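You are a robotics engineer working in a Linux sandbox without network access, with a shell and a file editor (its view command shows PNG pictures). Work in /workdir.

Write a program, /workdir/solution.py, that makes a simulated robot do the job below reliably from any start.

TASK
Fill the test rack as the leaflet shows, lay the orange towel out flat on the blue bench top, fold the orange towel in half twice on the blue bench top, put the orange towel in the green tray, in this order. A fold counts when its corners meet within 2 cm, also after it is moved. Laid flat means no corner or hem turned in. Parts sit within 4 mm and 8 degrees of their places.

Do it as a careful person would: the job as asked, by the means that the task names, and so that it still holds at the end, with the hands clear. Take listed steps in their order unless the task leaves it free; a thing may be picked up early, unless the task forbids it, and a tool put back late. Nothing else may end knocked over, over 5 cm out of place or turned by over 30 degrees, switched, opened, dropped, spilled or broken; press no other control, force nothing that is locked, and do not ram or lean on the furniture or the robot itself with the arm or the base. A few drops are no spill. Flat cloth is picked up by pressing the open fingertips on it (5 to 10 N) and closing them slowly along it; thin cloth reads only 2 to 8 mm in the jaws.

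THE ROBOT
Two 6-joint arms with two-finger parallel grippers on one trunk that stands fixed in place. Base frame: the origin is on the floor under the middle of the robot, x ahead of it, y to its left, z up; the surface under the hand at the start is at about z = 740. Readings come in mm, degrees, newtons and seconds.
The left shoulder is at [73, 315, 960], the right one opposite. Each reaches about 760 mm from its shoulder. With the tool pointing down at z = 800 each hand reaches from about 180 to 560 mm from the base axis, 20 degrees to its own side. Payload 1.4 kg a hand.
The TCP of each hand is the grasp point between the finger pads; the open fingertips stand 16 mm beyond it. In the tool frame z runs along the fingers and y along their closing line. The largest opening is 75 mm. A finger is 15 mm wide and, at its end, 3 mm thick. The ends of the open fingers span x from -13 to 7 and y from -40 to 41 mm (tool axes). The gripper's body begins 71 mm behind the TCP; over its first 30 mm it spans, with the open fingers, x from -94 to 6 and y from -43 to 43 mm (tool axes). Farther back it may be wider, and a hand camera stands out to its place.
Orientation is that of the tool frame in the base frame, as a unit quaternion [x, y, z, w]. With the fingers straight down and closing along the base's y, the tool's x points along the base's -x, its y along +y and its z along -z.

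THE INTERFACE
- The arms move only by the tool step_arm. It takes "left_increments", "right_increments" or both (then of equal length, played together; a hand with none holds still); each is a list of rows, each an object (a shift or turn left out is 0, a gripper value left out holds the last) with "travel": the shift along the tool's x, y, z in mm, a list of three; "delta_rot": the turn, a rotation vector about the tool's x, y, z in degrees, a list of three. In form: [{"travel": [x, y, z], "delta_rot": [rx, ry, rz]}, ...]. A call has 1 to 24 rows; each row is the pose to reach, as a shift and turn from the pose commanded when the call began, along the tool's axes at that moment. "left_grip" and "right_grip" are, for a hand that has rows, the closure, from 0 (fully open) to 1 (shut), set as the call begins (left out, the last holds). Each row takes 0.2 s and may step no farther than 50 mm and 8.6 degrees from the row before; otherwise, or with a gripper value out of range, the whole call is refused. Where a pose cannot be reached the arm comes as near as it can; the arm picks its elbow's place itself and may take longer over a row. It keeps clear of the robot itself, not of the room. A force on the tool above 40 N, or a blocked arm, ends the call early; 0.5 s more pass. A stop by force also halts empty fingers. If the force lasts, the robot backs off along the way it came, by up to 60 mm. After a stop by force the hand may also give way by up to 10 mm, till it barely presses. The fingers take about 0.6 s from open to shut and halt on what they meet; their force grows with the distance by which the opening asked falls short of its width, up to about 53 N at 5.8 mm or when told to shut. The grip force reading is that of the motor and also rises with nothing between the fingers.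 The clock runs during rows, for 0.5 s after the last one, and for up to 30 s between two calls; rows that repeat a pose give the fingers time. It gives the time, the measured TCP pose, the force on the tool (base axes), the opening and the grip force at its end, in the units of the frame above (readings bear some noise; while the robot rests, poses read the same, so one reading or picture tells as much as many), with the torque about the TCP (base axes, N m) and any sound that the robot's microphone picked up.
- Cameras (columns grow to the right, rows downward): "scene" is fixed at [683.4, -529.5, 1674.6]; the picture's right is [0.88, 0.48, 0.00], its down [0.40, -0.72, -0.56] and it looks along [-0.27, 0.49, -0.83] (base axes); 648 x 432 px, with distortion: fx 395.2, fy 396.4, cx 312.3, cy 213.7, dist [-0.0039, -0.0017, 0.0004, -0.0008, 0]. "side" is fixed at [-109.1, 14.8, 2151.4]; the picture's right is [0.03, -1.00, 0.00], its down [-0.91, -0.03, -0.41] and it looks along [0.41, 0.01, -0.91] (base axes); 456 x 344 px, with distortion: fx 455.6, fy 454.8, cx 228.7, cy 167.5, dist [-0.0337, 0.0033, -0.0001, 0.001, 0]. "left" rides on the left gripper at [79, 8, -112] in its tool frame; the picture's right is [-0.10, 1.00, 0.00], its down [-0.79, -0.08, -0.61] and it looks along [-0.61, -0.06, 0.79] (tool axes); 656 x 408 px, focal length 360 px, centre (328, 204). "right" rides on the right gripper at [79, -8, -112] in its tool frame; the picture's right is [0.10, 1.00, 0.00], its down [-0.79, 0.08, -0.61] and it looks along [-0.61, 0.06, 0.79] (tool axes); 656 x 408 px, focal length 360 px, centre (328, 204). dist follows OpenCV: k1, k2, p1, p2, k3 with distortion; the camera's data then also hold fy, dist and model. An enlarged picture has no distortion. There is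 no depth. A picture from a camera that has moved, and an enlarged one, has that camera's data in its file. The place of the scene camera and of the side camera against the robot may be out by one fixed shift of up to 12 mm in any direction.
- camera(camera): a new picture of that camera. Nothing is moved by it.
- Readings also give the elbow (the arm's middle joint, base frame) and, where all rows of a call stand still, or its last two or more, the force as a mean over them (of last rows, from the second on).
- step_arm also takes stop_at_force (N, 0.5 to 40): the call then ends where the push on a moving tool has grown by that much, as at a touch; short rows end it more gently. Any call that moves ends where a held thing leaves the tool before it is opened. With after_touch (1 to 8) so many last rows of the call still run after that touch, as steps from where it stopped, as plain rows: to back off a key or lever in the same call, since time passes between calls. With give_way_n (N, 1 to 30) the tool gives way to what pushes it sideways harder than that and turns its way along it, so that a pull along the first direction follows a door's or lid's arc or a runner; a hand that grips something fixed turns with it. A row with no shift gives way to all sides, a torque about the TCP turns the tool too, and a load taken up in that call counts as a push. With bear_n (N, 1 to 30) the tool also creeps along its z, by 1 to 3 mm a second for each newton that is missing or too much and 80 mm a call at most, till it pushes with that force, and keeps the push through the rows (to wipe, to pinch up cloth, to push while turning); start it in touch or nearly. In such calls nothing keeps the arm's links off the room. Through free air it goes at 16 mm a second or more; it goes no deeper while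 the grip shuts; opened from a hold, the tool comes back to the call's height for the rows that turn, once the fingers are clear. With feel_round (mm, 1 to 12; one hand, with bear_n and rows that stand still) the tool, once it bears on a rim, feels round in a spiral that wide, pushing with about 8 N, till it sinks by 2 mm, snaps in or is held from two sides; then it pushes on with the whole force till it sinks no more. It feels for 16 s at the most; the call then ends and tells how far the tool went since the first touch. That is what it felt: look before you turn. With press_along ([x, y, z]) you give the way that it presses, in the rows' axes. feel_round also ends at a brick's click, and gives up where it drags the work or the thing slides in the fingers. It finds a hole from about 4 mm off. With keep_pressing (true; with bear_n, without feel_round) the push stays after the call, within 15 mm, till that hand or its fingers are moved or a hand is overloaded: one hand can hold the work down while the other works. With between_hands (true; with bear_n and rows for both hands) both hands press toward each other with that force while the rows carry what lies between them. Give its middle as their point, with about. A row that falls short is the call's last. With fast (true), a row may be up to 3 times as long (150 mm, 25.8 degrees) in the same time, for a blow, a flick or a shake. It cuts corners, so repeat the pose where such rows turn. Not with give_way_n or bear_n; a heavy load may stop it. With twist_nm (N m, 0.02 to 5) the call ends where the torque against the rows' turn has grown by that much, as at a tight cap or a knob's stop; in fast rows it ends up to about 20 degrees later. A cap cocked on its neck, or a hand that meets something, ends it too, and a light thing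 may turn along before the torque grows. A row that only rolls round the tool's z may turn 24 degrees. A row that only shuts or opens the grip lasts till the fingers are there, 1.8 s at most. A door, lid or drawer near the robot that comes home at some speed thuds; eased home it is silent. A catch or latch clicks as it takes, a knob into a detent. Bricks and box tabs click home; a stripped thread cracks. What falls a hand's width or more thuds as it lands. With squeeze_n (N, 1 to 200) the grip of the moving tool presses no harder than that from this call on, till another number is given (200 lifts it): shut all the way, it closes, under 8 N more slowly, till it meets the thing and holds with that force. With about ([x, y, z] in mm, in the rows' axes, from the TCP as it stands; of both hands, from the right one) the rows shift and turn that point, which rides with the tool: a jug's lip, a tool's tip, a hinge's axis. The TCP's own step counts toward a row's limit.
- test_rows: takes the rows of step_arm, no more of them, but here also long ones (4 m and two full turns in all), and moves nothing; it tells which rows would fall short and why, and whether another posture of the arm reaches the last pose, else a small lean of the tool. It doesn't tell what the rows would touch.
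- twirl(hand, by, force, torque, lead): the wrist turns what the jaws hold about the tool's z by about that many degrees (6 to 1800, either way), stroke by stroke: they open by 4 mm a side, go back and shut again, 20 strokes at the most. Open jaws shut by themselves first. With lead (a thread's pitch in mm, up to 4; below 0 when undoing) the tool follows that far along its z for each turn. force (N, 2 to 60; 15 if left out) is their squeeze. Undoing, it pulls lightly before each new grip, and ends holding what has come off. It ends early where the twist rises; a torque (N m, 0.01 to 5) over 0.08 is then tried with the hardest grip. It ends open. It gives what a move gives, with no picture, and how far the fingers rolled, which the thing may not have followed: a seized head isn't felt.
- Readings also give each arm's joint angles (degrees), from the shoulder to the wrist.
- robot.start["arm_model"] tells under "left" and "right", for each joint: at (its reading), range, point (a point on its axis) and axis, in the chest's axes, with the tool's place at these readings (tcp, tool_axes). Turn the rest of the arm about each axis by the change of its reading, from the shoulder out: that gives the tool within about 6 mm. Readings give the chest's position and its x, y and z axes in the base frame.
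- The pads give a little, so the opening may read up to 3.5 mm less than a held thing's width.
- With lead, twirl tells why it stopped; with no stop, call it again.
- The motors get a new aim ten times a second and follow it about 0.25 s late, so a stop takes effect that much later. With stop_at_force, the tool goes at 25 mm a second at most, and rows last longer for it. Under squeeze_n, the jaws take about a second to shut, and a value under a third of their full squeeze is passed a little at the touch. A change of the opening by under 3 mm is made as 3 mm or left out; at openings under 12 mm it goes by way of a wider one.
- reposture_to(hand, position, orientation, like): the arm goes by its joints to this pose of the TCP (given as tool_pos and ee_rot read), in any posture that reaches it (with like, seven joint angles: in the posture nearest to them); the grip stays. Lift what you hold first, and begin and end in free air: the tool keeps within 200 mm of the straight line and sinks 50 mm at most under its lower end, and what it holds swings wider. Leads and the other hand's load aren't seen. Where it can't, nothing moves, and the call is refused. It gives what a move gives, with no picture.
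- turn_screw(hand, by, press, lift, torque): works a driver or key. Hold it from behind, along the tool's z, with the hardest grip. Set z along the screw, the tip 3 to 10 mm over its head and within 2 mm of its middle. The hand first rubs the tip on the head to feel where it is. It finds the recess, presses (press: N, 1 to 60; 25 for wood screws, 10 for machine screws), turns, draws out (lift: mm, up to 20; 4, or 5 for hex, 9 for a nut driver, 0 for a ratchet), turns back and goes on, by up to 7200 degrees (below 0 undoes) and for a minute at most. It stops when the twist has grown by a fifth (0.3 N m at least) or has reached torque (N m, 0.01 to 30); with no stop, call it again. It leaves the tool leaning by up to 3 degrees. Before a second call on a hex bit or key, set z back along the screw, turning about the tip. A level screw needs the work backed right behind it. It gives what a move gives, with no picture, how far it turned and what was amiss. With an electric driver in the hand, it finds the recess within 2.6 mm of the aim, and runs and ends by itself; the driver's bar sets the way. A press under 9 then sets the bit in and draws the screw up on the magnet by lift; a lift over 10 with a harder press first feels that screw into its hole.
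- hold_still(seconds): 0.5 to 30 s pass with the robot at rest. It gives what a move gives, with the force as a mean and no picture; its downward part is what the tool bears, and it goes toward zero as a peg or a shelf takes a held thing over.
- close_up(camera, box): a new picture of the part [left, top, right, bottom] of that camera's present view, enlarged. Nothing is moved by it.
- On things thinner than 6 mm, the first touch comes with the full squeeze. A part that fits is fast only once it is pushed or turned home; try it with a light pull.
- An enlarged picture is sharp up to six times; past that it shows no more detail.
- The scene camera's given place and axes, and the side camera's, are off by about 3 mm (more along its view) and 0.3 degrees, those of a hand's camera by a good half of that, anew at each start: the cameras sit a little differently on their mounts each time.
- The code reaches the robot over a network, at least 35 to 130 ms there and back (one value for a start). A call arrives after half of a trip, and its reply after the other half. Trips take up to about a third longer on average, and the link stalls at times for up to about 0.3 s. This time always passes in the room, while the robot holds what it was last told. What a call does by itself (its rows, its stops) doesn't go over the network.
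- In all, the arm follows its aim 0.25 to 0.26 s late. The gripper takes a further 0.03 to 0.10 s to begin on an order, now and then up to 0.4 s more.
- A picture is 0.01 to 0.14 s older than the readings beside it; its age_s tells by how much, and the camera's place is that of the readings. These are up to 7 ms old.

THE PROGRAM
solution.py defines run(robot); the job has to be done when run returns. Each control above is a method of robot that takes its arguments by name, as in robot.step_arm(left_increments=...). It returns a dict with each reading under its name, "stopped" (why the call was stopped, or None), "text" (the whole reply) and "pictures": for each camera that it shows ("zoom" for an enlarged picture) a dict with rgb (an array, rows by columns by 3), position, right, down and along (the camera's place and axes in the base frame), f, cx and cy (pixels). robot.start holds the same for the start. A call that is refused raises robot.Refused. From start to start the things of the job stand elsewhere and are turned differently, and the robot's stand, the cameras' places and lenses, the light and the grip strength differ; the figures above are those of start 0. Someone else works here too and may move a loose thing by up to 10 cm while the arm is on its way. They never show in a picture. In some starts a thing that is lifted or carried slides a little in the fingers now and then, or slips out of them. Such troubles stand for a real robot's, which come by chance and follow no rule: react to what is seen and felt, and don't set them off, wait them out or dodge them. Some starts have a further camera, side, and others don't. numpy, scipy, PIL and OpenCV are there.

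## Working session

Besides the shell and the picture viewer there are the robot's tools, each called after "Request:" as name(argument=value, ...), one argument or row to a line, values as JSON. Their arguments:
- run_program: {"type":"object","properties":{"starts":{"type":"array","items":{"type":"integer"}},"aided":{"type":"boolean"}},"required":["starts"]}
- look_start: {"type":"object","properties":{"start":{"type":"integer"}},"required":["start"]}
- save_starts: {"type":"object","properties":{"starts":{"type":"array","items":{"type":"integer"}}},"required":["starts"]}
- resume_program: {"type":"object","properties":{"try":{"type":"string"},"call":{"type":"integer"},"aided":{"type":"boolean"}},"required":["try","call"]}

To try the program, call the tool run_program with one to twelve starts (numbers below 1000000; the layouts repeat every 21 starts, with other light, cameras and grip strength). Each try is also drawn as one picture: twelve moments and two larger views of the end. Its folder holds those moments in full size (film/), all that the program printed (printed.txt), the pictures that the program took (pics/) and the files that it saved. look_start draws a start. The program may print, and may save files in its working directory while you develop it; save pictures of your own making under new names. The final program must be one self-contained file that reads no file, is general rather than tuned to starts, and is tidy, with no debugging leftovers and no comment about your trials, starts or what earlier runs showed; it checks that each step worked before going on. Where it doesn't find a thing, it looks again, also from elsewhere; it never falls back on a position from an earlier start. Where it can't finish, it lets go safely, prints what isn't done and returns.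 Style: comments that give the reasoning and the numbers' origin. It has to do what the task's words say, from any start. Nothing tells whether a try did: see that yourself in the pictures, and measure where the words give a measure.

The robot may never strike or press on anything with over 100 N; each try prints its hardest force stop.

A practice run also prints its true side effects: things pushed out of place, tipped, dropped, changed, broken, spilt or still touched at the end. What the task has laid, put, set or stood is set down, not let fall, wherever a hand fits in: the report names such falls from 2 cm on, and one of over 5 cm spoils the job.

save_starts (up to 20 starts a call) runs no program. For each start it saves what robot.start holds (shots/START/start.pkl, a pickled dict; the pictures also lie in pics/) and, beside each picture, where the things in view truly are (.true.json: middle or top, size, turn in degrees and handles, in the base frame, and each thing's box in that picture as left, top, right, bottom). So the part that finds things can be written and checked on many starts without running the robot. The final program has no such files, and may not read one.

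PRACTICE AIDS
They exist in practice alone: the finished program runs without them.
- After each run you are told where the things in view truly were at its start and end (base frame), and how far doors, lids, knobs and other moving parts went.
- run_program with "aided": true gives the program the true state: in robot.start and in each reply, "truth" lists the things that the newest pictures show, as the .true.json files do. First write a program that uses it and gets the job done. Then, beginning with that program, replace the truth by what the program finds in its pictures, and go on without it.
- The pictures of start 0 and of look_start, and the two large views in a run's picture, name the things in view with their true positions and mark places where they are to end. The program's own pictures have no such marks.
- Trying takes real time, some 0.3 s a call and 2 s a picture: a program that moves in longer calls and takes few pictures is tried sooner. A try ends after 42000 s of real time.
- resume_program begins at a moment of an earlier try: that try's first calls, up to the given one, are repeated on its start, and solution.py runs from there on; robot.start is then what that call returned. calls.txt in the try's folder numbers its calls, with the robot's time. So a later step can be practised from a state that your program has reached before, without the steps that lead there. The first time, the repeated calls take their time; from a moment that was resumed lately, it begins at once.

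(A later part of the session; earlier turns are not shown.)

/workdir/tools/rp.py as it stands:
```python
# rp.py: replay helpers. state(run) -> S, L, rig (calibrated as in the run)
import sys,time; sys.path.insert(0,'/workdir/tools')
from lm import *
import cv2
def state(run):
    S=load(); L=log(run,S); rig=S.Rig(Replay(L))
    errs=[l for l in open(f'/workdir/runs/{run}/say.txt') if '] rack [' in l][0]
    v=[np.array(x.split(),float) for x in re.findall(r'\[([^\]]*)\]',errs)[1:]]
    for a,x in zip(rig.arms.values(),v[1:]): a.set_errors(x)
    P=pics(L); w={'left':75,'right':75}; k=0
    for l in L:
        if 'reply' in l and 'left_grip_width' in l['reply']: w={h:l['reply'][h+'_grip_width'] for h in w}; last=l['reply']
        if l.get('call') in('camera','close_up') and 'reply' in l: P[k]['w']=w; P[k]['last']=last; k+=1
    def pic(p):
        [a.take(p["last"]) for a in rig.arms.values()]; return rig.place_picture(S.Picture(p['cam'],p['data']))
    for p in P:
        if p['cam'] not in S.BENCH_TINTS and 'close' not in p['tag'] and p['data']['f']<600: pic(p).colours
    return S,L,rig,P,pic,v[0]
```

```bash
cd /workdir && cat src/80_towel.py && cat exp/dev.py && sed -n 50,64p runs/052_start184/say.txt | cut -c1-260
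```

```text
# ---------------------------------------------------------- spreading it out

X, Y = np.eye(3)[:2]
TIME_LIMIT = 2400.0     # three times what the job takes if nothing goes wrong
THICK = 6.5     # one layer reads up to 5.5 mm in the jaws, two 7 or more


def in_time(bench, needed=0):
    return bench.rig.reply["time"] + needed < TIME_LIMIT


def work_place(bench):
    """The middle of a free patch of the bench that both hands reach well."""
    reach = np.max([norm(CELLS + TOWEL / 2 * [1, SIDE[hand]] - shoulder(hand)[:2]) for hand in SIDE], 0)
    score = -0.1 * reach - np.maximum(reach - 635, 0)                   # 635 takes 36 degrees of lean
    score[CELLS[..., 0] - TOWEL[0] / 2 < CHEST[1, 0] + 95] = -np.inf    # room for the hands' cameras
    points = flat(CELLS, BENCH_Z + 10)
    # The hands need most room beside the tall things.
    for distance, wanted in ((CELL * ndimage.distance_transform_edt(bench.top), 35), (bench.leaflet_distance(points), 70),
                             (bench.tray_distance(points), 25), (box_distance(placed(inverse(bench.rack), points), RACK_BOX), 60)):
        gap = ndimage.minimum_filter(distance, np.int32(TOWEL / CELL) + 1)
        score += np.minimum(gap, wanted) + 20 * np.minimum(gap, 10)
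    return flat(CELLS.reshape(-1, 2)[score.argmax()])


def held_at(point, height, yaw):
    return touching(flat(point, BENCH_Z + height), tool_axes(yaw))


def abreast(middle, gap, height, yaw):
    """Poses of both hands beside a point; the yaw is that of the right one."""
    return {hand: held_at(middle + side * gap / 2 * Y, height, -side * yaw) for hand, side in SIDE.items()}


def near_any(point, places):
    return any(norm(point - place[:2]) < 75 for place in places)


def take_tip(bench, outline, worn):
    """Pinch one layer at a tip of the heap with the left hand, and say whether
    that worked.  Tips at which it has failed before come last."""
    def reached(tip):
        tip, inward = outline.tip(tip)
        return plan_touch(bench, "left", flat(tip + 34 * inward, BENCH_Z + LAYER), heading(inward), 56) is not None

    tips = list(itertools.islice(filter(reached, outline.tips()), 3))
    narrow = ((40, 38), (46, 42)) if outline.share < 0.65 and outline.is_rectangle() else ()    # for a folded towel
    for tip in sorted(tips, key=lambda tip: (near_any(tip, worn), tip[0] - tip[1])):
        with contextlib.suppress(Trouble):
            for tries in (narrow + ((34, 56), (42, 56), (42, 72)), ((30, 44), (30, 50))):    # narrower jaws catch less
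                pinch_corner(bench, "left", outline, tip, tries=tries)
                if bench.rig.arms["left"].width < THICK:
                    return True
                let_go(bench, ["left"])
    return False


def take_anywhere(bench, outline, worn):
    """Pinch the heap near one of its ends, its top layer alone if that can be
    done; returns the hand that holds it."""
    spots = [spot for spot in outline.cells[::40] if norm(outline.border - spot).min() > 22]
    spots.sort(key=lambda spot: 100 * near_any(spot, worn) - norm(spot - outline.cells.mean(0)))
    for hand in SIDE:
        bench.park(OTHER[hand])
        poses = (plan_touch(bench, hand, flat(spot, BENCH_Z + 2 * LAYER), heading(spot - shoulder(hand)[:2]), 66)
                 for spot in spots if norm(spot - shoulder(hand)[:2]) < 600)
        for opening, pose in zip((44, 54, 66), itertools.islice(filter(None, poses), 0, None, 4)):
            bench.travel(hand, look_from(pose), MAX_OPENING)
            if pinch(bench, {hand: pose}, opening):
                return hand
    raise Trouble("neither hand gets hold of the towel")


def open_up(bench, place, outline, worn):
    """Take hold of the two corners of a long side.

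    Hung by one corner, its lowest point is the opposite one.  Stretched between
    the two, it hangs in two flaps that end in the other corners."""
    left, right = bench.rig.arms.values()
    bench.park("right")
    by_tip = take_tip(bench, outline, worn)
    if not by_tip and take_anywhere(bench, outline, worn) == "right":
        ends = {"right": held_at(place, 40, 30)}
        hang(bench, ends, Y, 300, 110)
        draw_out(bench, ends, Y, 300, 110)
        raise Trouble("the towel lay beyond the left hand's reach")
    length = norm(TOWEL) - 25 if by_tip else TOWEL[1] - 25
    beyond = 110 + 0.4 * max(place[1] - 75, 0)      # how far right it starts, for the right hand to reach its end
    ends = {"left": held_at(place + [-20, length - beyond, 0], 25, -30)}
    hang(bench, ends, Y, length, length + 30)
    draw_out(bench, ends, Y, 0.9 * length, length + 30)     # its curled tip hangs a tenth short of the full length
    if not by_tip:
        raise Trouble("no corner of the towel lay free")
    outline = see_towel(bench, ["right"])
    distances = norm(outline.border - fingertips_of(left.pose)[:2])
    say("cone", round(distances.max()))  # DEV
    if distances.max() < 300:
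        raise Trouble("the towel has not unfolded as it hung")
    pinch_corner(bench, "right", outline, outline.border[distances.argmax()])
    gap = norm(fingertips_of(left.goal) - fingertips_of(right.goal))
    middle = place + [TOWEL[0] / 2 - 20, 35, 0]
    hang(bench, abreast(middle, max(gap - 20, 260), 25, 60), X, 225, 270)
    gap = tighten(bench, norm(TOWEL) - 45)
    draw_out(bench, abreast(middle, gap, 25, 60), X, 185, 270)     # curled, the flaps hang 170 to 210 mm
    let_go(bench, ["right"])
    # Only the upper flap's corner will do; the upper flap would hang over the other's hem.
    outline, held = see_towel(bench, ["right"]), fingertips_of(left.pose)[:2]
    tips = [tip for tip in outline.tips() if tip[0] < held[0] - 70 and abs(norm(tip - held) - TOWEL[1] + 45) < 70]
    shares = [outline.hem_share(tip, held, 50) for tip in tips]
    say("tips", [(np.int32(tip).tolist(), round(norm(tip - held)), round(float(outline.hem_share(tip, held, 50)), 2)) for tip in outline.tips()])  # DEV
    if max(shares, default=0) < 0.75:
        raise Trouble("the hem that lies open ends at neither hand")
    pinch_corner(bench, "right", outline, tips[np.argmax(shares)])
    if right.width > THICK:
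        raise Trouble("the right hand has caught both flaps")


def open_hem(outline, last_way):
    """The left and right corner of the best long hem that lies open across the
    robot's front, and the way from the towel to it; None if there is none.
    The hem that was held last still has its pleats, so the other one is better."""
    best = np.inf, None
    for right, left in itertools.permutations(outline.tips()[:6], 2):
        short = TOWEL[1] - norm(left - right)
        if left[1] - right[1] > 250 and -25 < short < 45 and outline.hem_share(left, right, 0) > 0.85:
            way = X * np.sign((left + right)[0] / 2 - outline.cells[:, 0].mean())
            creases = sum((norm(PLAN[outline.lines] - corner) < 70).sum() for corner in (left, right))
            cost = abs(short) + 0.1 * creases + 40 * (way @ last_way > 0)
            say("  hem", left, right, round(short), creases, round(cost))  # DEV
            if cost < best[0]:
                best = cost, ({"left": left, "right": right}, way)
    return best[1]


def take_hem(bench, outline, corners, way):
    for hand in SIDE:
        pinch_corner(bench, hand, outline, corners[hand], 180 * (way[0] > 0))


def lay_flat(bench, place, way):
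    """Lay the towel by the corners of a long side, which end up ahead on the
    way.  Let go 40 mm up, they open out as they sink; lower, their pleats stay."""
    middle, length, yaw = place + (TOWEL[0] / 2 - 35) * way, TOWEL[0] - 25, -45 * way[0]
    hang(bench, abreast(middle, TOWEL[1] - 115, 40, yaw), way, length, length + 40)
    gap = tighten(bench, TOWEL[1] - 20)
    say("lay", round(gap))  # DEV
    draw_out(bench, abreast(middle, gap + 4, 40, yaw), way, length, length + 40)
    let_go(bench, list(SIDE), 60)


def smooth_hem(bench, outline, corners, goals):
    """Press shut fingers on each of a long hem's corners and slide them to their
    goals, as far as these are within reach.  Unlike a pinch, it leaves no pleat."""
    rig, poses, drags = bench.rig, {}, {}
    for hand, near, goal in zip(SIDE, corners, goals):
        view = outline
        for looks in range(2):
            near, inward = view.tip(near)
            spot = flat(near + 22 * inward, BENCH_Z + LAYER)
            for part in (1, 0.6, 0.3):
                drags[hand] = flat(part * (goal - near), 0)
                poses[hand] = plan_touch(bench, hand, spot, heading(spot - shoulder(hand)), 0, drags[hand])
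                if poses[hand] is not None:
                    break
            else:
                raise Trouble(f"the {hand} hand can't get at the towel's corner")
            if not looks:
                view = look_at_spot(bench, hand, poses[hand])
    before = np.array(tw()["own_corners"])  # DEV
    press(bench, poses, PRESS, left_grip=1, right_grip=1)
    start = {hand: arm.pose[0] for hand, arm in rig.arms.items()}  # DEV
    carry(bench, {hand: shifted(arm.goal, drags[hand]) for hand, arm in rig.arms.items()}, step=10, free=False)
    say("drag", [(hand, drags[hand][:2], arm.pose[0] - start[hand], arm.force) for hand, arm in rig.arms.items()])  # DEV
    carry(bench, {hand: shifted(arm.pose, 60 * UP) for hand, arm in rig.arms.items()}, step=30, free=False)
    snap("smoothed")  # DEV
    say("  moved", np.int32(np.array(tw()["own_corners"]) - before)[:, :2].tolist())  # DEV


def smooth(bench, place, outline):
    """Pull the ridges out of a towel that lies open: by the far hem, then the near one.
    Each corner is sent some 15 mm too far, since the soft arms trail as they drag."""
    corners = outline.corners()
    sides = outline.rectangle()[0][0][1] + (TOWEL[1] / 2 + 15) * np.array([1, -1])
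    far = max(place[0] + TOWEL[0] / 2 + 20, corners[1:3, 0].max() + 15)
    near = max(far - TOWEL[0] - 35, place[0] - TOWEL[0] / 2 - 25)
    for x, hem in ((far, corners[[1, 2]]), (near, corners[[0, 3]])):
        smooth_hem(bench, outline, hem, np.stack([[x, x], sides], 1))


def shortfalls(outline):
    """By how much the left, far, right and near side are shorter than the
    towel's; all of their length if it has not four corners."""
    with contextlib.suppress(Trouble):
        corners = outline.corners()
        say("sides", round(outline.share, 3), np.tile(TOWEL, 2) - norm(corners - np.roll(corners, -1, axis=0)))  # DEV
        return np.tile(TOWEL, 2) - norm(corners - np.roll(corners, -1, axis=0))
    return np.tile(TOWEL, 2)


def lies_open(outline):
    """Whether no more than ridges seem to keep it from lying flat."""
    short = shortfalls(outline)
    return outline.share > 0.75 and short.min() > -20 and short.max() < 125


def lies_flat(outline, lenient=True):
    """Whether it covers its full area and all four sides have their full
    length, short of what low waves and the rounding of the tips take."""
    share, short = (0.975, [13, 22]) if lenient else (0.985, [11, 16])
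    return outline.share > share and (abs(shortfalls(outline)) < np.tile(short, 2)).all()


def spread_towel(bench, place, outline):
    """Lay the towel out until it lies flat; returns its outline.  A lay that nearly
    worked is smoothed, or repeated by a hem; otherwise it starts again from a corner."""
    way, worn, hems_left, smoothings_left = 0 * X, [], 0, 1
    DEV["done"] = 0  # DEV
    while in_time(bench):
        before = outline.share
        smoothing = smoothings_left and lies_open(outline)
        hem = open_hem(outline, way) if hems_left and not smoothing else None
        say("SMOOTH" if smoothing else "REFINE" if hem else "OPEN", hem[1] if hem else "")  # DEV
        try:
            if smoothing:
                smoothings_left -= 1
                smooth(bench, place, outline)
            else:
                smoothings_left = 2
                if hem:
                    way, hems_left = hem[1], hems_left - 1
                    take_hem(bench, outline, *hem)
                else:
                    way, hems_left = 0 * X, 3
                    open_up(bench, place, outline, worn)
                    way, hems_left = -X, 2
                lay_flat(bench, place, way)
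                worn = []
        except Trouble as trouble:
            print(f"Trying again: {trouble}.")
            say("TROUBLE", trouble)  # DEV
            worn = put_down(bench, place)
        outline = look_over(bench)
        report(bench, outline, "flat")  # DEV
        if smoothing and outline.share < before + 0.015:
            smoothings_left = 0
        if hem and outline.share < 0.7:
            hems_left = 0
        if lies_flat(outline, lenient=not smoothings_left):
            return outline
    raise Trouble("the towel does not come to lie flat")



# ---- dev only
import pickle, time, traceback
np.set_printoptions(precision=1, suppress=True, linewidth=200)
LOG = []
class Logged:
    def __init__(s, robot):
        s.r = robot; s.start = robot.start; s.Refused = robot.Refused; s.t0 = time.time()
        LOG.append(dict(call='start', args={}, reply=dict(robot.start)))
    def __getattr__(s, name):
        def f(**k):
            try: r = getattr(s.r, name)(**k)
            except s.r.Refused as e:
                LOG.append(dict(call=name, args=k, refused=str(e))); raise
            q = dict(r)
            if q.get('pictures'): q['pictures'] = {c: dict(p, rgb=cv2.imencode('.jpg', p['rgb'], [cv2.IMWRITE_JPEG_QUALITY, 96, cv2.IMWRITE_JPEG_SAMPLING_FACTOR, cv2.IMWRITE_JPEG_SAMPLING_FACTOR_444])[1].tobytes()) for c, p in q['pictures'].items()}
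            LOG.append(dict(call=name, args=k, reply=q)); return r
        return f
def ncalls(): return sum(1 for l in LOG if 'reply' in l) - 1
def note(tag, **k):
    LOG.append(dict(note=tag, n=ncalls(), **k))
def say(*a):
    t = [l['reply']['time'] for l in LOG if 'reply' in l and 'time' in l['reply']][-1]
    with open('say.txt', 'a') as f: print(f'[{ncalls()} {t:.0f}s]', *a, file=f)
def truth(name):
    return [t for t in LOG[0]['reply']['truth'] if name in t['name']]
def run(robot):
    try: main(Logged(robot))
    except Exception:
        say(traceback.format_exc()[-900:]); print(traceback.format_exc().splitlines()[-1][:150])
    finally:
        pickle.dump(LOG, open('log.pkl', 'wb'))
DEV = {}
def snap(tag, cam=None):
    rig = DEV.get('rig')
    if rig is None: return
    for cam in ([cam] if cam else list(rig.fixed)[:DEV.get('cams', 1)]):
        c = DEV.get('mid', np.array([450, 150, 800.]))
        rig.look(cam, c + np.array([(x, y, z) for x in (-220, 220) for y in (-280, 280) for z in (-60, 200 if tag == 'hang' else 0)])); note('snap-' + tag)
    t = tw()
    say('snap', tag, np.int32(t['own_corners']).tolist(), t['lies_open'], 'w', [a.width for a in rig.arms.values()], 'wall', int(time.time() - DEV['t0']))
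def tw():
    for l in LOG[::-1]:
        for t in (l.get('reply') or {}).get('truth') or []:
            if t['name'] == 'orange towel': return t
def clear(bench):
    rig = bench.rig; h = 'left'
    items = {tuple(t['centre']): t for t in LOG[0]['reply']['truth'] if t['name'].startswith('sample') or 'bottle' in t['name']}
    b = truth('blue bench')[0]['top']; bench.park('right')
    for c, t in sorted(items.items(), key=lambda a: -a[0][1]):
        c = np.array(c); yaw = heading(c - shoulder(h))
        if 'vial' in t['name']: yaw = yaw + wrap(t['yaw'] - yaw, 90)
        if c[1] > b[1] + 500: continue
        try:
            if c[0] < 300: yaw += 90 if yaw < 0 else -90
            g = leaning(bench, h, (at_height(c, 780), tool_axes(yaw))); up = shifted(g, 100 * UP)
            bench.travel(h, up, 52); carry(bench, {h: g}, step=45); rig.grip([h], 0, 1)
            d = np.array([max(b[0] - 420, 130), max(b[1] + 500, 600), 900.]) if b[0] > 540 else np.array([200, b[1] + 700, 900.])
            carry(bench, {h: up}, step=45); bench.travel(h, (d, tool_axes(70))); rig.grip([h], 50, 1)
        except Trouble as t:
            say('clear', c, t); rig.jump(h, PARKED[h]); rig.grip([h], 50, 1)
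def quick(robot):
    bench = Bench(Rig(robot)); DEV.update(rig=bench.rig, t0=time.time())
    bench.get_ready(); say("rack", bench.rack[0], *[arm.errors for arm in bench.rig.arms.values()])
    bench.survey('left', lambda: True); bench.items = []; bench.place_leaflet()
    bench.racked = {hole: Item(kind, (flat(hole, -22), np.eye(3))) for kind, hole in STEPS}
    clear(bench); bench.park('left')
    return bench

class Saver(pickle.Pickler):
    def persistent_id(s, o): return o.__name__ if isinstance(o, type) and globals().get(o.__name__) is o else None
class Loader(pickle.Unpickler):
    def persistent_load(s, n): return globals()[n]
def keep(tag, **k):
    "checkpoint for resume_program"
    b = DEV['bench']; r = b.rig.robot; b.rig.robot = None
    try:
        with open(f'cp{ncalls() + DEV.get("base", 0)}.pkl', 'wb') as f: Saver(f).dump(dict(bench=b, tints=BENCH_TINTS, tag=tag, **k))
        say('CHECKPOINT', tag)
    except Exception as e: say('no checkpoint', e)
    b.rig.robot = r
def restore(robot, path):
    c = Loader(open(path, 'rb')).load(); b = c['bench']; b.rig.robot = robot; BENCH_TINTS.update(c['tints'])
    DEV.update(rig=b.rig, t0=time.time(), bench=b, cp=c); return b
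[184 379s] drag [('left', array([17.5, 22.3]), array([17.6, 11.2,  0.5]), array([-12. ,  -2.4,   4.5])), ('right', array([ 21.5, -13.7]), array([23.2, -2.7,  0.6]), array([-13.5,  -2.8,   5.3]))]
[186 382s] snap smoothed [[556, 292, 746], [554, -105, 744], [276, -99, 743], [285, 266, 743]] 1.0 w [0.0, 0.0] wall 433
[186 382s]   moved [[15, 6], [23, 6], [22, -4], [11, 13]]
[191 392s]   press [('left', 4.9, 6, array([-1.3, -0.3,  7.2])), ('right', 7.7, 8, array([-1.1,  0.9,  6.8]))]
[192 395s] drag [('left', array([-37.5,  30.3]), array([-20.9,  12.4,   0.2]), array([ 5.4, -7. ,  3.5])), ('right', array([-37. , -23.7]), array([-19. ,  -0.7,   0.1]), array([5.6, 5.4, 4.3]))]
[194 397s] snap smoothed [[538, 299, 746], [538, -99, 744], [260, -94, 743], [271, 275, 743]] 1.0 w [0.0, 0.0] wall 451
[194 397s]   moved [[-18, 7], [-16, 6], [-16, 5], [-14, 9]]
[205 413s] snap flat [[538, 299, 746], [538, -99, 744], [260, -94, 743], [271, 275, 743]] 1.0 w [75.0, 0.0] wall 461
[205 413s] RECT flat [397.7 101.2] 1 [282.7 400.6] area 0.972 open 1.0 true [398 278 369 268]
[205 413s]   hem [536. 294.] [532. -94.] 7 13 8
[205 413s] REFINE [1. 0. 0.]
[208 420s]   press [('left', 11.1, 14, array([-0.8, -0.1,  5.6]))]
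[209 424s]   closed [('left', 4.2, 58.8)]
[210 425s] pinch left corner 0 6 inset 34 open 56 in -141 yaw 39 lean 0 w 4.2 True
[213 434s]   press [('right', 18.0, 19, array([ 6.3,  3.9, 10.5]))]
```

```bash
cd /workdir; cat tools/m3.py tools/m4.py tools/m5.py
```

```text
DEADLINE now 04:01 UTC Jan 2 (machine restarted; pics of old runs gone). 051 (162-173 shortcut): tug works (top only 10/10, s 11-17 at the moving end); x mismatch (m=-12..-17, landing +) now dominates
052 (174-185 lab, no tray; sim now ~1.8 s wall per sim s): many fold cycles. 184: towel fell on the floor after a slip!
# one line per fold cycle
import re,glob,ast,sys,numpy as np
def arr(s): return np.array(ast.literal_eval(s))
for d in sorted(sum((glob.glob(f'/workdir/runs/{r}_start*') for r in sys.argv[1:]),[])):
    L=open(d+'/say.txt').read().splitlines(); out=''
    for i,l in enumerate(L):
        if 'STEP the first' in l or 'STEP laying' in l:
            if out: print(out)
            out=''
        m=re.search(r'\[(\d+) .*RECT fold1 \[.*?\] (-?\d+) \[(.*?)\].*top-bottom (.*)',l)
        if m: out=f"{d[-3:]}:{m[1]:>4} {[round(float(x)) for x in m[3].split()]} {arr(m[4])[:,:2].tolist()}"; n=0
        m=re.search(r'corner \[.*top-bottom (.*)',l)
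        if m: tb=arr(m[1])[:,:2].tolist()
        m=re.search(r"closed \[\('left', (\S+),",l)
        if m and out: out+=f" w{m[1]}"; out+=f"{tb}" if float(m[1])>0 and out.count(' w')>1 else ''
        m=re.search(r'RECT fold2 \[.*?\] (-?\d+) \[(.*?)\].*stack (\[\[.*\]\]) cyc \[(.*)\] max (\d+)',l)
        if m: out+=f" => {arr(m[3]).tolist()} max {m[5]}"
        m=re.search(r'GAP \S+ \S+ \S+ (\S+)',l)
        if m: out+=f" seen {m[1]}"
    if out: print(out)
# fold 1 vs the towel's orientation; corners in order B1 T1 T2 B2
import re,glob,ast,sys,numpy as np
def arr(s): return np.array(ast.literal_eval(s))
R=[]
for d in sorted(sum((glob.glob(f'/workdir/runs/{r}_start*') for r in sys.argv[1:]),[])):
    L=open(d+'/say.txt').read().splitlines(); w=''
    for i,l in enumerate(L):
        m=re.search(r'\[(\d+) .*snap (\S+) (\[\[.*\]\])',l)
        if 'closed' in l: w=re.findall(r"', (\S+),",l)
        if re.search(r'\] hem \[',l): bow=(bow+[int(re.search(r'bow (\S+)',l)[1])])[-6:] if 'bow' in dir() else [0]
        if not m: continue
        c=arr(m[3]).astype(float)
        if m[2]=='flat': flat=c
        if m[2]=='hang': hang=c
        if m[2]=='fold1':
            far=flat[:,0]>flat[:,0].mean(); left=flat[:,1]>flat[:,1].mean()
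            try: o=[int(np.where(a&b)[0][0]) for a,b in((far,left),(~far,left),(~far,~left),(far,~left))]
            except IndexError: continue
            q=c[o]; h=hang[o]; f=flat[o]
            R.append(f"{o} {d[-12:-9]}/{d[-3:]}:{m[1]:>4} L{np.int32(q[1]-q[0])[:2]} R{np.int32(q[2]-q[3])[:2]} hangL{np.int32(h[1]-h[0])[1:]} R{np.int32(h[2]-h[3])[1:]} w{w} shear {int((f[1]+f[2]-f[0]-f[3])[1]/2)} yaw {int((f[0]+f[1]-f[2]-f[3])[0]/2)} x {int(f[:,0].mean())}")
print('\n'.join(sorted(R)))
# fold 2 stages in numbers; corners in order B1 T1 T2 B2
import re,glob,ast,sys,numpy as np
def arr(s): return np.array(ast.literal_eval(s),float)
def vec(s): return np.array(s.split(),float)
def cycles(runs):
  for d in sorted(sum((glob.glob(f'/workdir/runs/{r}_start*') for r in runs),[])):
    L=open(d+'/say.txt').read().splitlines(); C=None
    for l in L:
        m=re.search(r'\[(\d+) .*snap (\S+) (\[\[.*\]\])',l)
        if m:
            c=arr(m[3])
            if m[2]=='flat': flat=c; C=None
            if m[2]=='fold1':
                far=flat[:,0]>flat[:,0].mean(); left=flat[:,1]>flat[:,1].mean()
                try: o=[int(np.where(a&b)[0][0]) for a,b in((far,left),(~far,left),(~far,~left),(far,~left))]
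                except IndexError: continue
                C=dict(id=f'{d[-3:]}:{m[1]}',run=d.split('/')[-1],face='AB'[o[0]%2],strip=c[o],corner=[],w=[],brushed=[],press=[])
            elif C: C[m[2]]=c[o]; C['n'+m[2]]=int(m[1])
        if not C: continue
        m=re.search(r'corner \[(.*?)\] \[(.*?)\] true (\[\[.*?\]\])',l)
        if m: C['corner'].append((vec(m[2]),arr(m[3])[o]))
        m=re.search(r'lying \[(.*?)\] \[(.*?)\] true (\[\[.*?\]\])',l)
        if m: C['drawn']=vec(m[1]); C['lying']=vec(m[2]); C['top']=arr(m[3])[o]
        m=re.search(r"closed \[\('left', (\S+),",l)
        if m and 'fold2' not in C: C['w'].append(float(m[1]))
        m=re.search(r'GAP \S+ \S+ \S+ (\S+)',l)
        if m: C.setdefault('seen',float(m[1]))
        if 'CHECKPOINT fold2' in l: yield C
def gap(q): return np.linalg.norm(q[:,None,:2]-q[:,:2],axis=2).max()
I=lambda v:np.int32(np.round(v)).tolist()
if __name__=='__main__':
  for C in list(cycles(sys.argv[1:])):
    (a,ta),(b,tb)=C['corner'][-2:]; f=C['fold2']; h=C['hook']; t=C['top']
    print(C['id'],C['face'],'x',int(a[0]),'T1err',I(a-ta[1,:2]),'T2err',I(b-tb[2,:2]),'m',I((tb[[1,2]]-tb[[0,3]])[:,0]),'skew',I(a[0]-b[0]),'lyerr',I(C['lying']-t[1,:2]),'w',C['w'][-1],'hook',I((h[2]+h[3])/2-[*C['lying'],740]),'end',I((f[2]+f[3])/2-[*C['lying'],740]),'base',I(((f[0]+f[1])/2)[:2]-C['lying']),int(gap(f)))
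```

```bash
cd /workdir && sed -n 64,100p runs/052_start184/say.txt | cut -c1-220; ls runs/052_start184 | head -30
```

```text
[213 434s]   press [('right', 18.0, 19, array([ 6.3,  3.9, 10.5]))]
[214 437s]   closed [('right', 3.3, 58.7)]
[215 439s] pinch right corner 1 3 inset 34 open 56 in 142 yaw -38 lean 16 w 3.0 True
[216 443s]   tighten 280 285
[217 445s]   tighten 304 309
[218 446s]   tighten 328 321
[219 448s]   tighten 352 328
[219 448s] lay 328
[220 448s] snap hang [[219, 271, 1047], [233, -105, 1034], [180, -105, 787], [202, 275, 806]] 0.18 w [4.2, 3.0] wall 534
[222 453s] snap laid [[523, 258, 809], [526, -104, 792], [268, -119, 744], [278, 254, 743]] 0.86 w [4.2, 3.0] wall 551
[238 488s] snap flat [[534, 270, 754], [537, -115, 745], [268, -119, 745], [270, 256, 749]] 0.95 w [74.7, 75.0] wall 572
[238 488s] RECT flat [399.1  76.3] 0 [280.8 389.1] area 0.927 open 0.95 true [385 269 375 264]
[238 488s] sides 0.927 [ 9.2 16.5  4.5 56.6]
[238 488s] SMOOTH 
[243 500s]   press [('left', 11.9, 15, array([-0.8,  0.4,  6.5])), ('right', 16.0, 18, array([-6.7, -3.2,  8.5]))]
[244 502s] drag [('left', array([17.5, 22.8]), array([17.1, 13.7,  0.1]), array([-12.1,  -2.1,   5.1])), ('right', array([ 15. , -25.7]), array([ 15.5, -12.8,   0.5]), array([-11. ,  -0.8,   5.8]))]
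[246 504s] snap smoothed [[551, 275, 746], [550, -120, 743], [274, -114, 746], [276, 265, 743]] 0.99 w [0.0, 0.0] wall 592
[246 504s]   moved [[17, 5], [13, -5], [6, 5], [6, 9]]
[251 515s]   press [('left', 5.2, 6, array([-3.7,  0. ,  8.3])), ('right', 7.3, 7, array([-1.3,  0.9,  6.8]))]
[252 517s] drag [('left', array([-30. ,  23.8]), array([-11.9,  13.5,   0.3]), array([ 4.2, -4.2,  4.2])), ('right', array([-34. , -25.7]), array([-14.6,  -8.1,  -0.1]), array([5.8, 3.8, 4.1]))]
[254 519s] snap smoothed [[545, 275, 746], [541, -122, 744], [264, -120, 743], [268, 274, 743]] 1.0 w [0.0, 0.0] wall 611
[254 519s]   moved [[-6, 0], [-9, -2], [-10, -6], [-8, 9]]
[265 536s] snap flat [[545, 275, 746], [541, -122, 744], [264, -120, 743], [268, 274, 743]] 1.0 w [75.0, 0.0] wall 622
[265 536s] RECT flat [407.  77.] 0 [287. 403.] area 0.98 open 1.0 true [397 277 394 277]
[265 536s] sides 0.98 [13.4 -1.  24.  -0.7]
[265 536s] SMOOTH 
[270 548s]   press [('left', 12.1, 15, array([-3.1,  1.3,  6.7])), ('right', 16.3, 18, array([ 1.3, -0.3,  8.5]))]
[271 550s] drag [('left', array([19.4, 17.9]), array([18.1,  9.6,  0.1]), array([-11.9,  -2.5,   4.9])), ('right', array([ 20.5, -17. ]), array([25.6, -4.4,  0.3]), array([-13.7,  -1.6,   6.1]))]
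[273 552s] snap smoothed [[562, 277, 745], [562, -120, 744], [288, -121, 744], [285, 275, 743]] 1.0 w [0.0, 0.0] wall 642
[273 552s]   moved [[17, 2], [21, 2], [24, -1], [17, 1]]
[278 563s]   press [('left', 5.5, 6, array([-2.8,  0.7,  7.2])), ('right', 5.5, 7, array([-1.3, -0.4,  7. ]))]
[279 566s] drag [('left', array([-30.5,  15. ]), array([-13. ,   7.8,  -0.2]), array([ 4.8, -4. ,  3.1])), ('right', array([-38.5, -19. ]), array([-17.1,  -1. ,   0.2]), array([5.8, 3.4, 1.7]))]
[281 568s] snap smoothed [[552, 278, 746], [551, -120, 744], [272, -119, 743], [275, 278, 743]] 1.0 w [0.0, 0.0] wall 660
[281 568s]   moved [[-10, 1], [-11, 0], [-16, 2], [-10, 3]]
[290 582s] snap flat [[552, 278, 746], [551, -120, 744], [272, -119, 743], [275, 278, 743]] 1.0 w [75.0, 0.0] wall 670
[290 582s] RECT flat [412.  80.] 0 [289. 405.] area 0.998 open 1.0 true [398 279 397 277]
[290 582s] sides 0.998 [14.  -2.6 19.5 -0. ]
calls.txt
cp80.pkl
film
film.png
log.pkl
pics
printed.txt
say.txt
solution.py
```

```bash
cd /workdir && python3 tools/m5.py 052 051 | cut -c1-200; cat tools/e2.py
```

```text
162:194 A x 297 T1err [-4, 0] T2err [-1, 2] m [-8, -8] skew 7 lyerr [-4, 8] w 8.7 hook [9, -116, 33] end [3, 26, 18] base [2, 26] 10
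163:227 A x 283 T1err [-44, -8] T2err [6, -18] m [40, -7] skew 2 lyerr [-44, -14] w 11.2 hook [1, -99, 36] end [1, -11, 16] base [25, 13] 54
164:214 A x 315 T1err [-2, 0] T2err [-2, 1] m [-12, -17] skew 11 lyerr [-1, 2] w 7.0 hook [4, -104, 34] end [14, 0, 18] base [7, -3] 20
165:199 A x 316 T1err [-2, 0] T2err [-4, 1] m [-11, -13] skew 19 lyerr [-2, 2] w 8.9 hook [10, -101, 38] end [20, -3, 18] base [7, -1] 25
166:209 A x 364 T1err [6, 16] T2err [-3, 0] m [-10, -16] skew 20 lyerr [-1, 6] w 7.9 hook [10, -100, 33] end [30, 19, 18] base [16, 16] 25
167:229 B x 293 T1err [-2, 0] T2err [-1, 0] m [-9, -10] skew 15 lyerr [0, 0] w 8.7 hook [13, -99, 32] end [17, 5, 20] base [2, 4] 21
170:194 A x 291 T1err [-2, 2] T2err [13, -14] m [-12, -13] skew 10 lyerr [-3, 3] w 6.8 hook [-2, -106, 30] end [0, -5, 20] base [9, -4] 19
171:199 A x 301 T1err [4, 22] T2err [11, -13] m [-9, -12] skew 8 lyerr [4, 18] w 7.8 hook [4, -118, 33] end [5, -6, 30] base [0, 0] 19
172:308 A x 366 T1err [2, 18] T2err [-1, 0] m [-6, -16] skew 20 lyerr [1, 23] w 7.9 hook [8, -113, 34] end [21, 1, 28] base [2, -7] 34
173:325 B x 335 T1err [-2, 0] T2err [-4, 1] m [-18, -20] skew 28 lyerr [-1, 4] w 6.7 hook [13, -121, 28] end [21, 10, 20] base [13, 14] 29
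174:418 B x 380 T1err [-1, 0] T2err [0, 2] m [-23, -11] skew 18 lyerr [0, 12] w 8.4 hook [-1, -105, 36] end [18, 25, 13] base [24, 4] 43
174:706 B x 382 T1err [-2, 0] T2err [4, -20] m [4, -4] skew 4 lyerr [-1, 3] w 8.7 hook [-11, -24, 18] end [-11, -24, 18] base [-1, -7] 30
174:1047 A x 381 T1err [4, 12] T2err [8, -10] m [-8, -8] skew 18 lyerr [4, 14] w 6.3 hook [47, -138, 22] end [51, -75, 24] base [8, 52] 250
174:1235 A x 377 T1err [6, 14] T2err [0, 2] m [-10, -15] skew 22 lyerr [4, 4] w 7.8 hook [-1, -112, 38] end [4, 0, 22] base [0, -2] 13
175:267 A x 359 T1err [0, 8] T2err [11, -9] m [-4, -9] skew -8 lyerr [3, 7] w 6.6 hook [-7, -54, 37] end [9, 68, 36] base [24, 117] 83
175:479 A x 353 T1err [0, 0] T2err [2, 0] m [-5, -7] skew 0 lyerr [-2, 7] w 9.6 hook [0, -117, 34] end [6, 0, 35] base [26, 93] 104
175:683 A x 353 T1err [0, -2] T2err [-1, 1] m [-11, -22] skew 8 lyerr [1, 7] w 10.0 hook [6, -115, 38] end [29, 22, 40] base [60, 99] 103
175:900 A x 357 T1err [-2, 0] T2err [4, 0] m [-10, -12] skew 0 lyerr [-2, 9] w 9.5 hook [2, -108, 32] end [15, 4, 34] base [42, 97] 106
175:1124 A x 371 T1err [0, 0] T2err [2, -2] m [-9, -9] skew 15 lyerr [1, 8] w 9.2 hook [-2, -109, 38] end [15, 27, 16] base [21, 30] 13
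175:1263 A x 361 T1err [-2, 0] T2err [16, -18] m [-14, -17] skew -4 lyerr [1, 5] w 7.6 hook [0, -112, 46] end [40, 59, 16] base [69, 72] 38
176:424 A x 379 T1err [0, -2] T2err [0, 1] m [-6, -16] skew 19 lyerr [1, 8] w 8.6 hook [1, -114, 40] end [27, 16, 48] base [49, 82] 95
176:962 A x 367 T1err [-2, -2] T2err [11, -17] m [-13, -11] skew -8 lyerr [-1, 2] w 8.4 hook [-5, -20, 14] end [-5, -15, 12] base [9, -1] 24
176:1133 A x 375 T1err [-2, 0] T2err [13, -17] m [-9, -14] skew 2 lyerr [-1, 5] w 7.5 hook [-6, -86, 46] end [35, 40, 16] base [48, 46] 18
176:1270 A x 375 T1err [0, 0] T2err [1, -2] m [-10, -6] skew 9 lyerr [-2, 6] w 7.3 hook [-9, -79, 38] end [16, 32, 18] base [28, 34] 19
177:223 A x 365 T1err [9, 19] T2err [-2, 1] m [-15, -16] skew 26 lyerr [11, 4] w 10.5 hook [3, -120, 38] end [16, 12, 26] base [6, 12] 26
177:519 A x 359 T1err [-6, 8] T2err [7, -10] m [2, -8] skew 1 lyerr [-6, 9] w 10.9 hook [-11, -74, 41] end [-11, -1, 25] base [9, 6] 23
177:709 A x 363 T1err [-4, 0] T2err [14, -18] m [-7, -15] skew 4 lyerr [-4, 3] w 9.0 hook [-10, -22, 18] end [-9, -20, 18] base [8, -3] 26
177:1048 A x 366 T1err [8, 15] T2err [-2, 1] m [-14, -18] skew 28 lyerr [8, 19] w 9.2 hook [-2, -113, 36] end [8, -2, 30] base [2, -2] 23
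177:1474 A x 360 T1err [-7, 10] T2err [-2, 0] m [2, -20] skew 21 lyerr [-8, 5] w 8.3 hook [-4, -95, 34] end [12, 2, 24] base [10, 1] 14
178:1257 B x 303 T1err [0, -2] T2err [-3, 0] m [-14, -20] skew 21 lyerr [2, 4] w 10.7 hook [8, -122, 34] end [14, 3, 18] base [12, 5] 27
179:260 A x 307 T1err [-4, 2] T2err [13, -12] m [-3, -15] skew -8 lyerr [-4, 4] w 9.9 hook [3, -109, 37] end [-14, -6, 16] base [6, -4] 26
179:434 A x 319 T1err [-2, 2] T2err [8, -9] m [-2, -9] skew 0 lyerr [-4, 6] w 7.3 hook [-8, -110, 34] end [-13, -9, 19] base [4, -11] 23
179:603 A x 324 T1err [5, 17] T2err [0, 4] m [-8, -16] skew 17 lyerr [6, 18] w 8.4 hook [0, -111, 40] end [3, -9, 25] base [-2, 1] 17
179:740 A x 305 T1err [-4, 0] T2err [-2, 5] m [-20, -14] skew 3 lyerr [-2, 2] w 5.9 hook [-2, -116, 33] end [-3, -3, 16] base [12, -4] 30
179:908 A x 316 T1err [-3, 1] T2err [11, -13] m [-7, -13] skew -3 lyerr [-3, 6] w 8.0 hook [-10, -22, 14] end [-10, -22, 14] base [6, -10] 25
179:1098 A x 311 T1err [-2, 2] T2err [13, -12] m [-16, -14] skew -8 lyerr [1, 4] w 9.9 hook [8, -124, 38] end [-6, -12, 18] base [8, -4] 29
180:287 A x 383 T1err [10, 12] T2err [12, -13] m [-13, -15] skew 16 lyerr [12, 1] w 5.8 hook [-12, -51, 31] end [-7, 12, 30] base [3, 27] 25
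180:999 A x 371 T1err [-2, -2] T2err [0, 2] m [-10, -13] skew 17 lyerr [-1, 5] w 6.3 hook [-7, -108, 38] end [-8, -2, 17] base [5, -7] 23
180:1201 A x 371 T1err [-2, -2] T2err [11, -14] m [-7, -14] skew 6 lyerr [-1, 3] w 6.1 hook [3, -14, 21] end [3, -13, 21] base [4, -6] 17
180:1342 A x 376 T1err [-1, 0] T2err [1, -1] m [-7, -7] skew 18 lyerr [0, 6] w 8.4 hook [-5, -111, 38] end [-4, -6, 18] base [4, -7] 18
181:205 A x 305 T1err [2, 20] T2err [7, -12] m [-4, -8] skew -4 lyerr [4, 16] w 6.7 hook [8, -120, 33] end [-10, -14, 20] base [-1, 8] 29
181:614 A x 302 T1err [-1, 1] T2err [0, 1] m [-6, -22] skew 14 lyerr [0, 4] w 8.4 hook [0, -112, 34] end [4, -2, 16] base [2, -6] 22
181:802 A x 305 T1err [0, 0] T2err [0, -1] m [-5, -7] skew 11 lyerr [0, 2] w 11.0 hook [2, -108, 35] end [2, -10, 20] base [3, -3] 15
182:197 A x 317 T1err [2, 16] T2err [-1, -2] m [-5, -9] skew 13 lyerr [0, 2] w 8.0 hook [2, -124, 32] end [-3, -8, 20] base [2, 4] 18
182:1285 B x 321 T1err [-2, 0] T2err [-4, 2] m [-9, -19] skew 18 lyerr [0, 4] w 11.2 hook [2, -107, 36] end [6, -6, 18] base [6, -8] 25
183:337 B x 314 T1err [-2, 1] T2err [11, -19] m [7, -13] skew 16 lyerr [-6, 1] w 10.2 hook [-10, -105, 36] end [-15, -23, 18] base [2, -7] 34
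183:529 A x 300 T1err [-3, -1] T2err [-3, 2] m [-13, -20] skew 27 lyerr [-3, 4] w 7.4 hook [-3, -114, 34] end [1, -3, 17] base [9, -9] 27
183:701 A x 306 T1err [-3, 0] T2err [11, -18] m [-3, -13] skew 19 lyerr [-6, 6] w 6.4 hook [-17, -66, 42] end [-21, -3, 16] base [1, 5] 25
183:847 A x 307 T1err [-3, 1] T2err [-2, 1] m [-3, -13] skew 34 lyerr [-3, 4] w 8.0 hook [-6, -109, 36] end [6, -6, 18] base [5, -8] 16
183:990 A x 301 T1err [-2, -2] T2err [0, -10] m [-9, -2] skew 14 lyerr [-2, 1] w 5.8 hook [74, -121, 24] end [76, -99, 24] base [9, 12] 249
183:1292 B x 316 T1err [-2, 1] T2err [-2, -17] m [2, -1] skew 24 lyerr [0, -2] w 7.7 hook [-7, -23, 20] end [-7, -22, 20] base [-1, -5] 27
185:840 B x 314 T1err [-6, 0] T2err [8, -18] m [2, -11] skew 1 lyerr [-7, -4] w 7.1 hook [-10, -20, 16] end [-10, -20, 16] base [5, -2] 32
185:1040 B x 313 T1err [-2, -2] T2err [-2, 1] m [-17, -15] skew 11 lyerr [-1, 7] w 7.1 hook [-4, -114, 36] end [0, -5, 26] base [14, 4] 26
# e2.py run starts tagregex lo cols w [hi]: crops round the towel with the true corners
import sys; sys.path.insert(0,'/workdir/tools')
from rp import *
ims=[];lab=[]
for s in sys.argv[2].split(','):
    s,*r=s.split(':'); lo,hi=(list(map(int,r))+[10**6])[:2] if r else (0,10**6)
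    run=sys.argv[1]+'_start'+s; S,L,rig,P,pic,_=state(run)
    for p in P:
        if not(lo<=p['n']<=hi and re.search(sys.argv[3],p['tag']+':'+p['cam'])): continue
        t=[t for t in p['truth'] or [] if t['name']=='orange towel']; q=pic(p)
        m=S.largest_patch(q.colours['orange']>0); ys,xs=np.nonzero(m)
        if not len(ys): continue
        c=np.array([xs.min()+xs.max(),ys.min()+ys.max()])/2; h=max(np.ptp(xs),np.ptp(ys))*.6+8; k=200/h
        im=cv2.warpAffine(q.rgb[:,:,::-1],np.array([[k,0,200-k*c[0]],[0,k,200-k*c[1]]]),(400,400),flags=cv2.INTER_CUBIC)
        for i,x in enumerate(q.project(np.array(t[0]['own_corners'])) if t else []):
            xy=tuple(np.int32((x-c)*k+200).tolist()); cv2.circle(im,xy,2,(255,0,255),-1); cv2.putText(im,str(i),xy,0,.5,(255,255,255))
        ims.append(im); lab.append(f"{s} {p['n']} {p['tag']}")
mont(ims,'v/p.png',int(sys.argv[4]),int(sys.argv[5]),lab)
```

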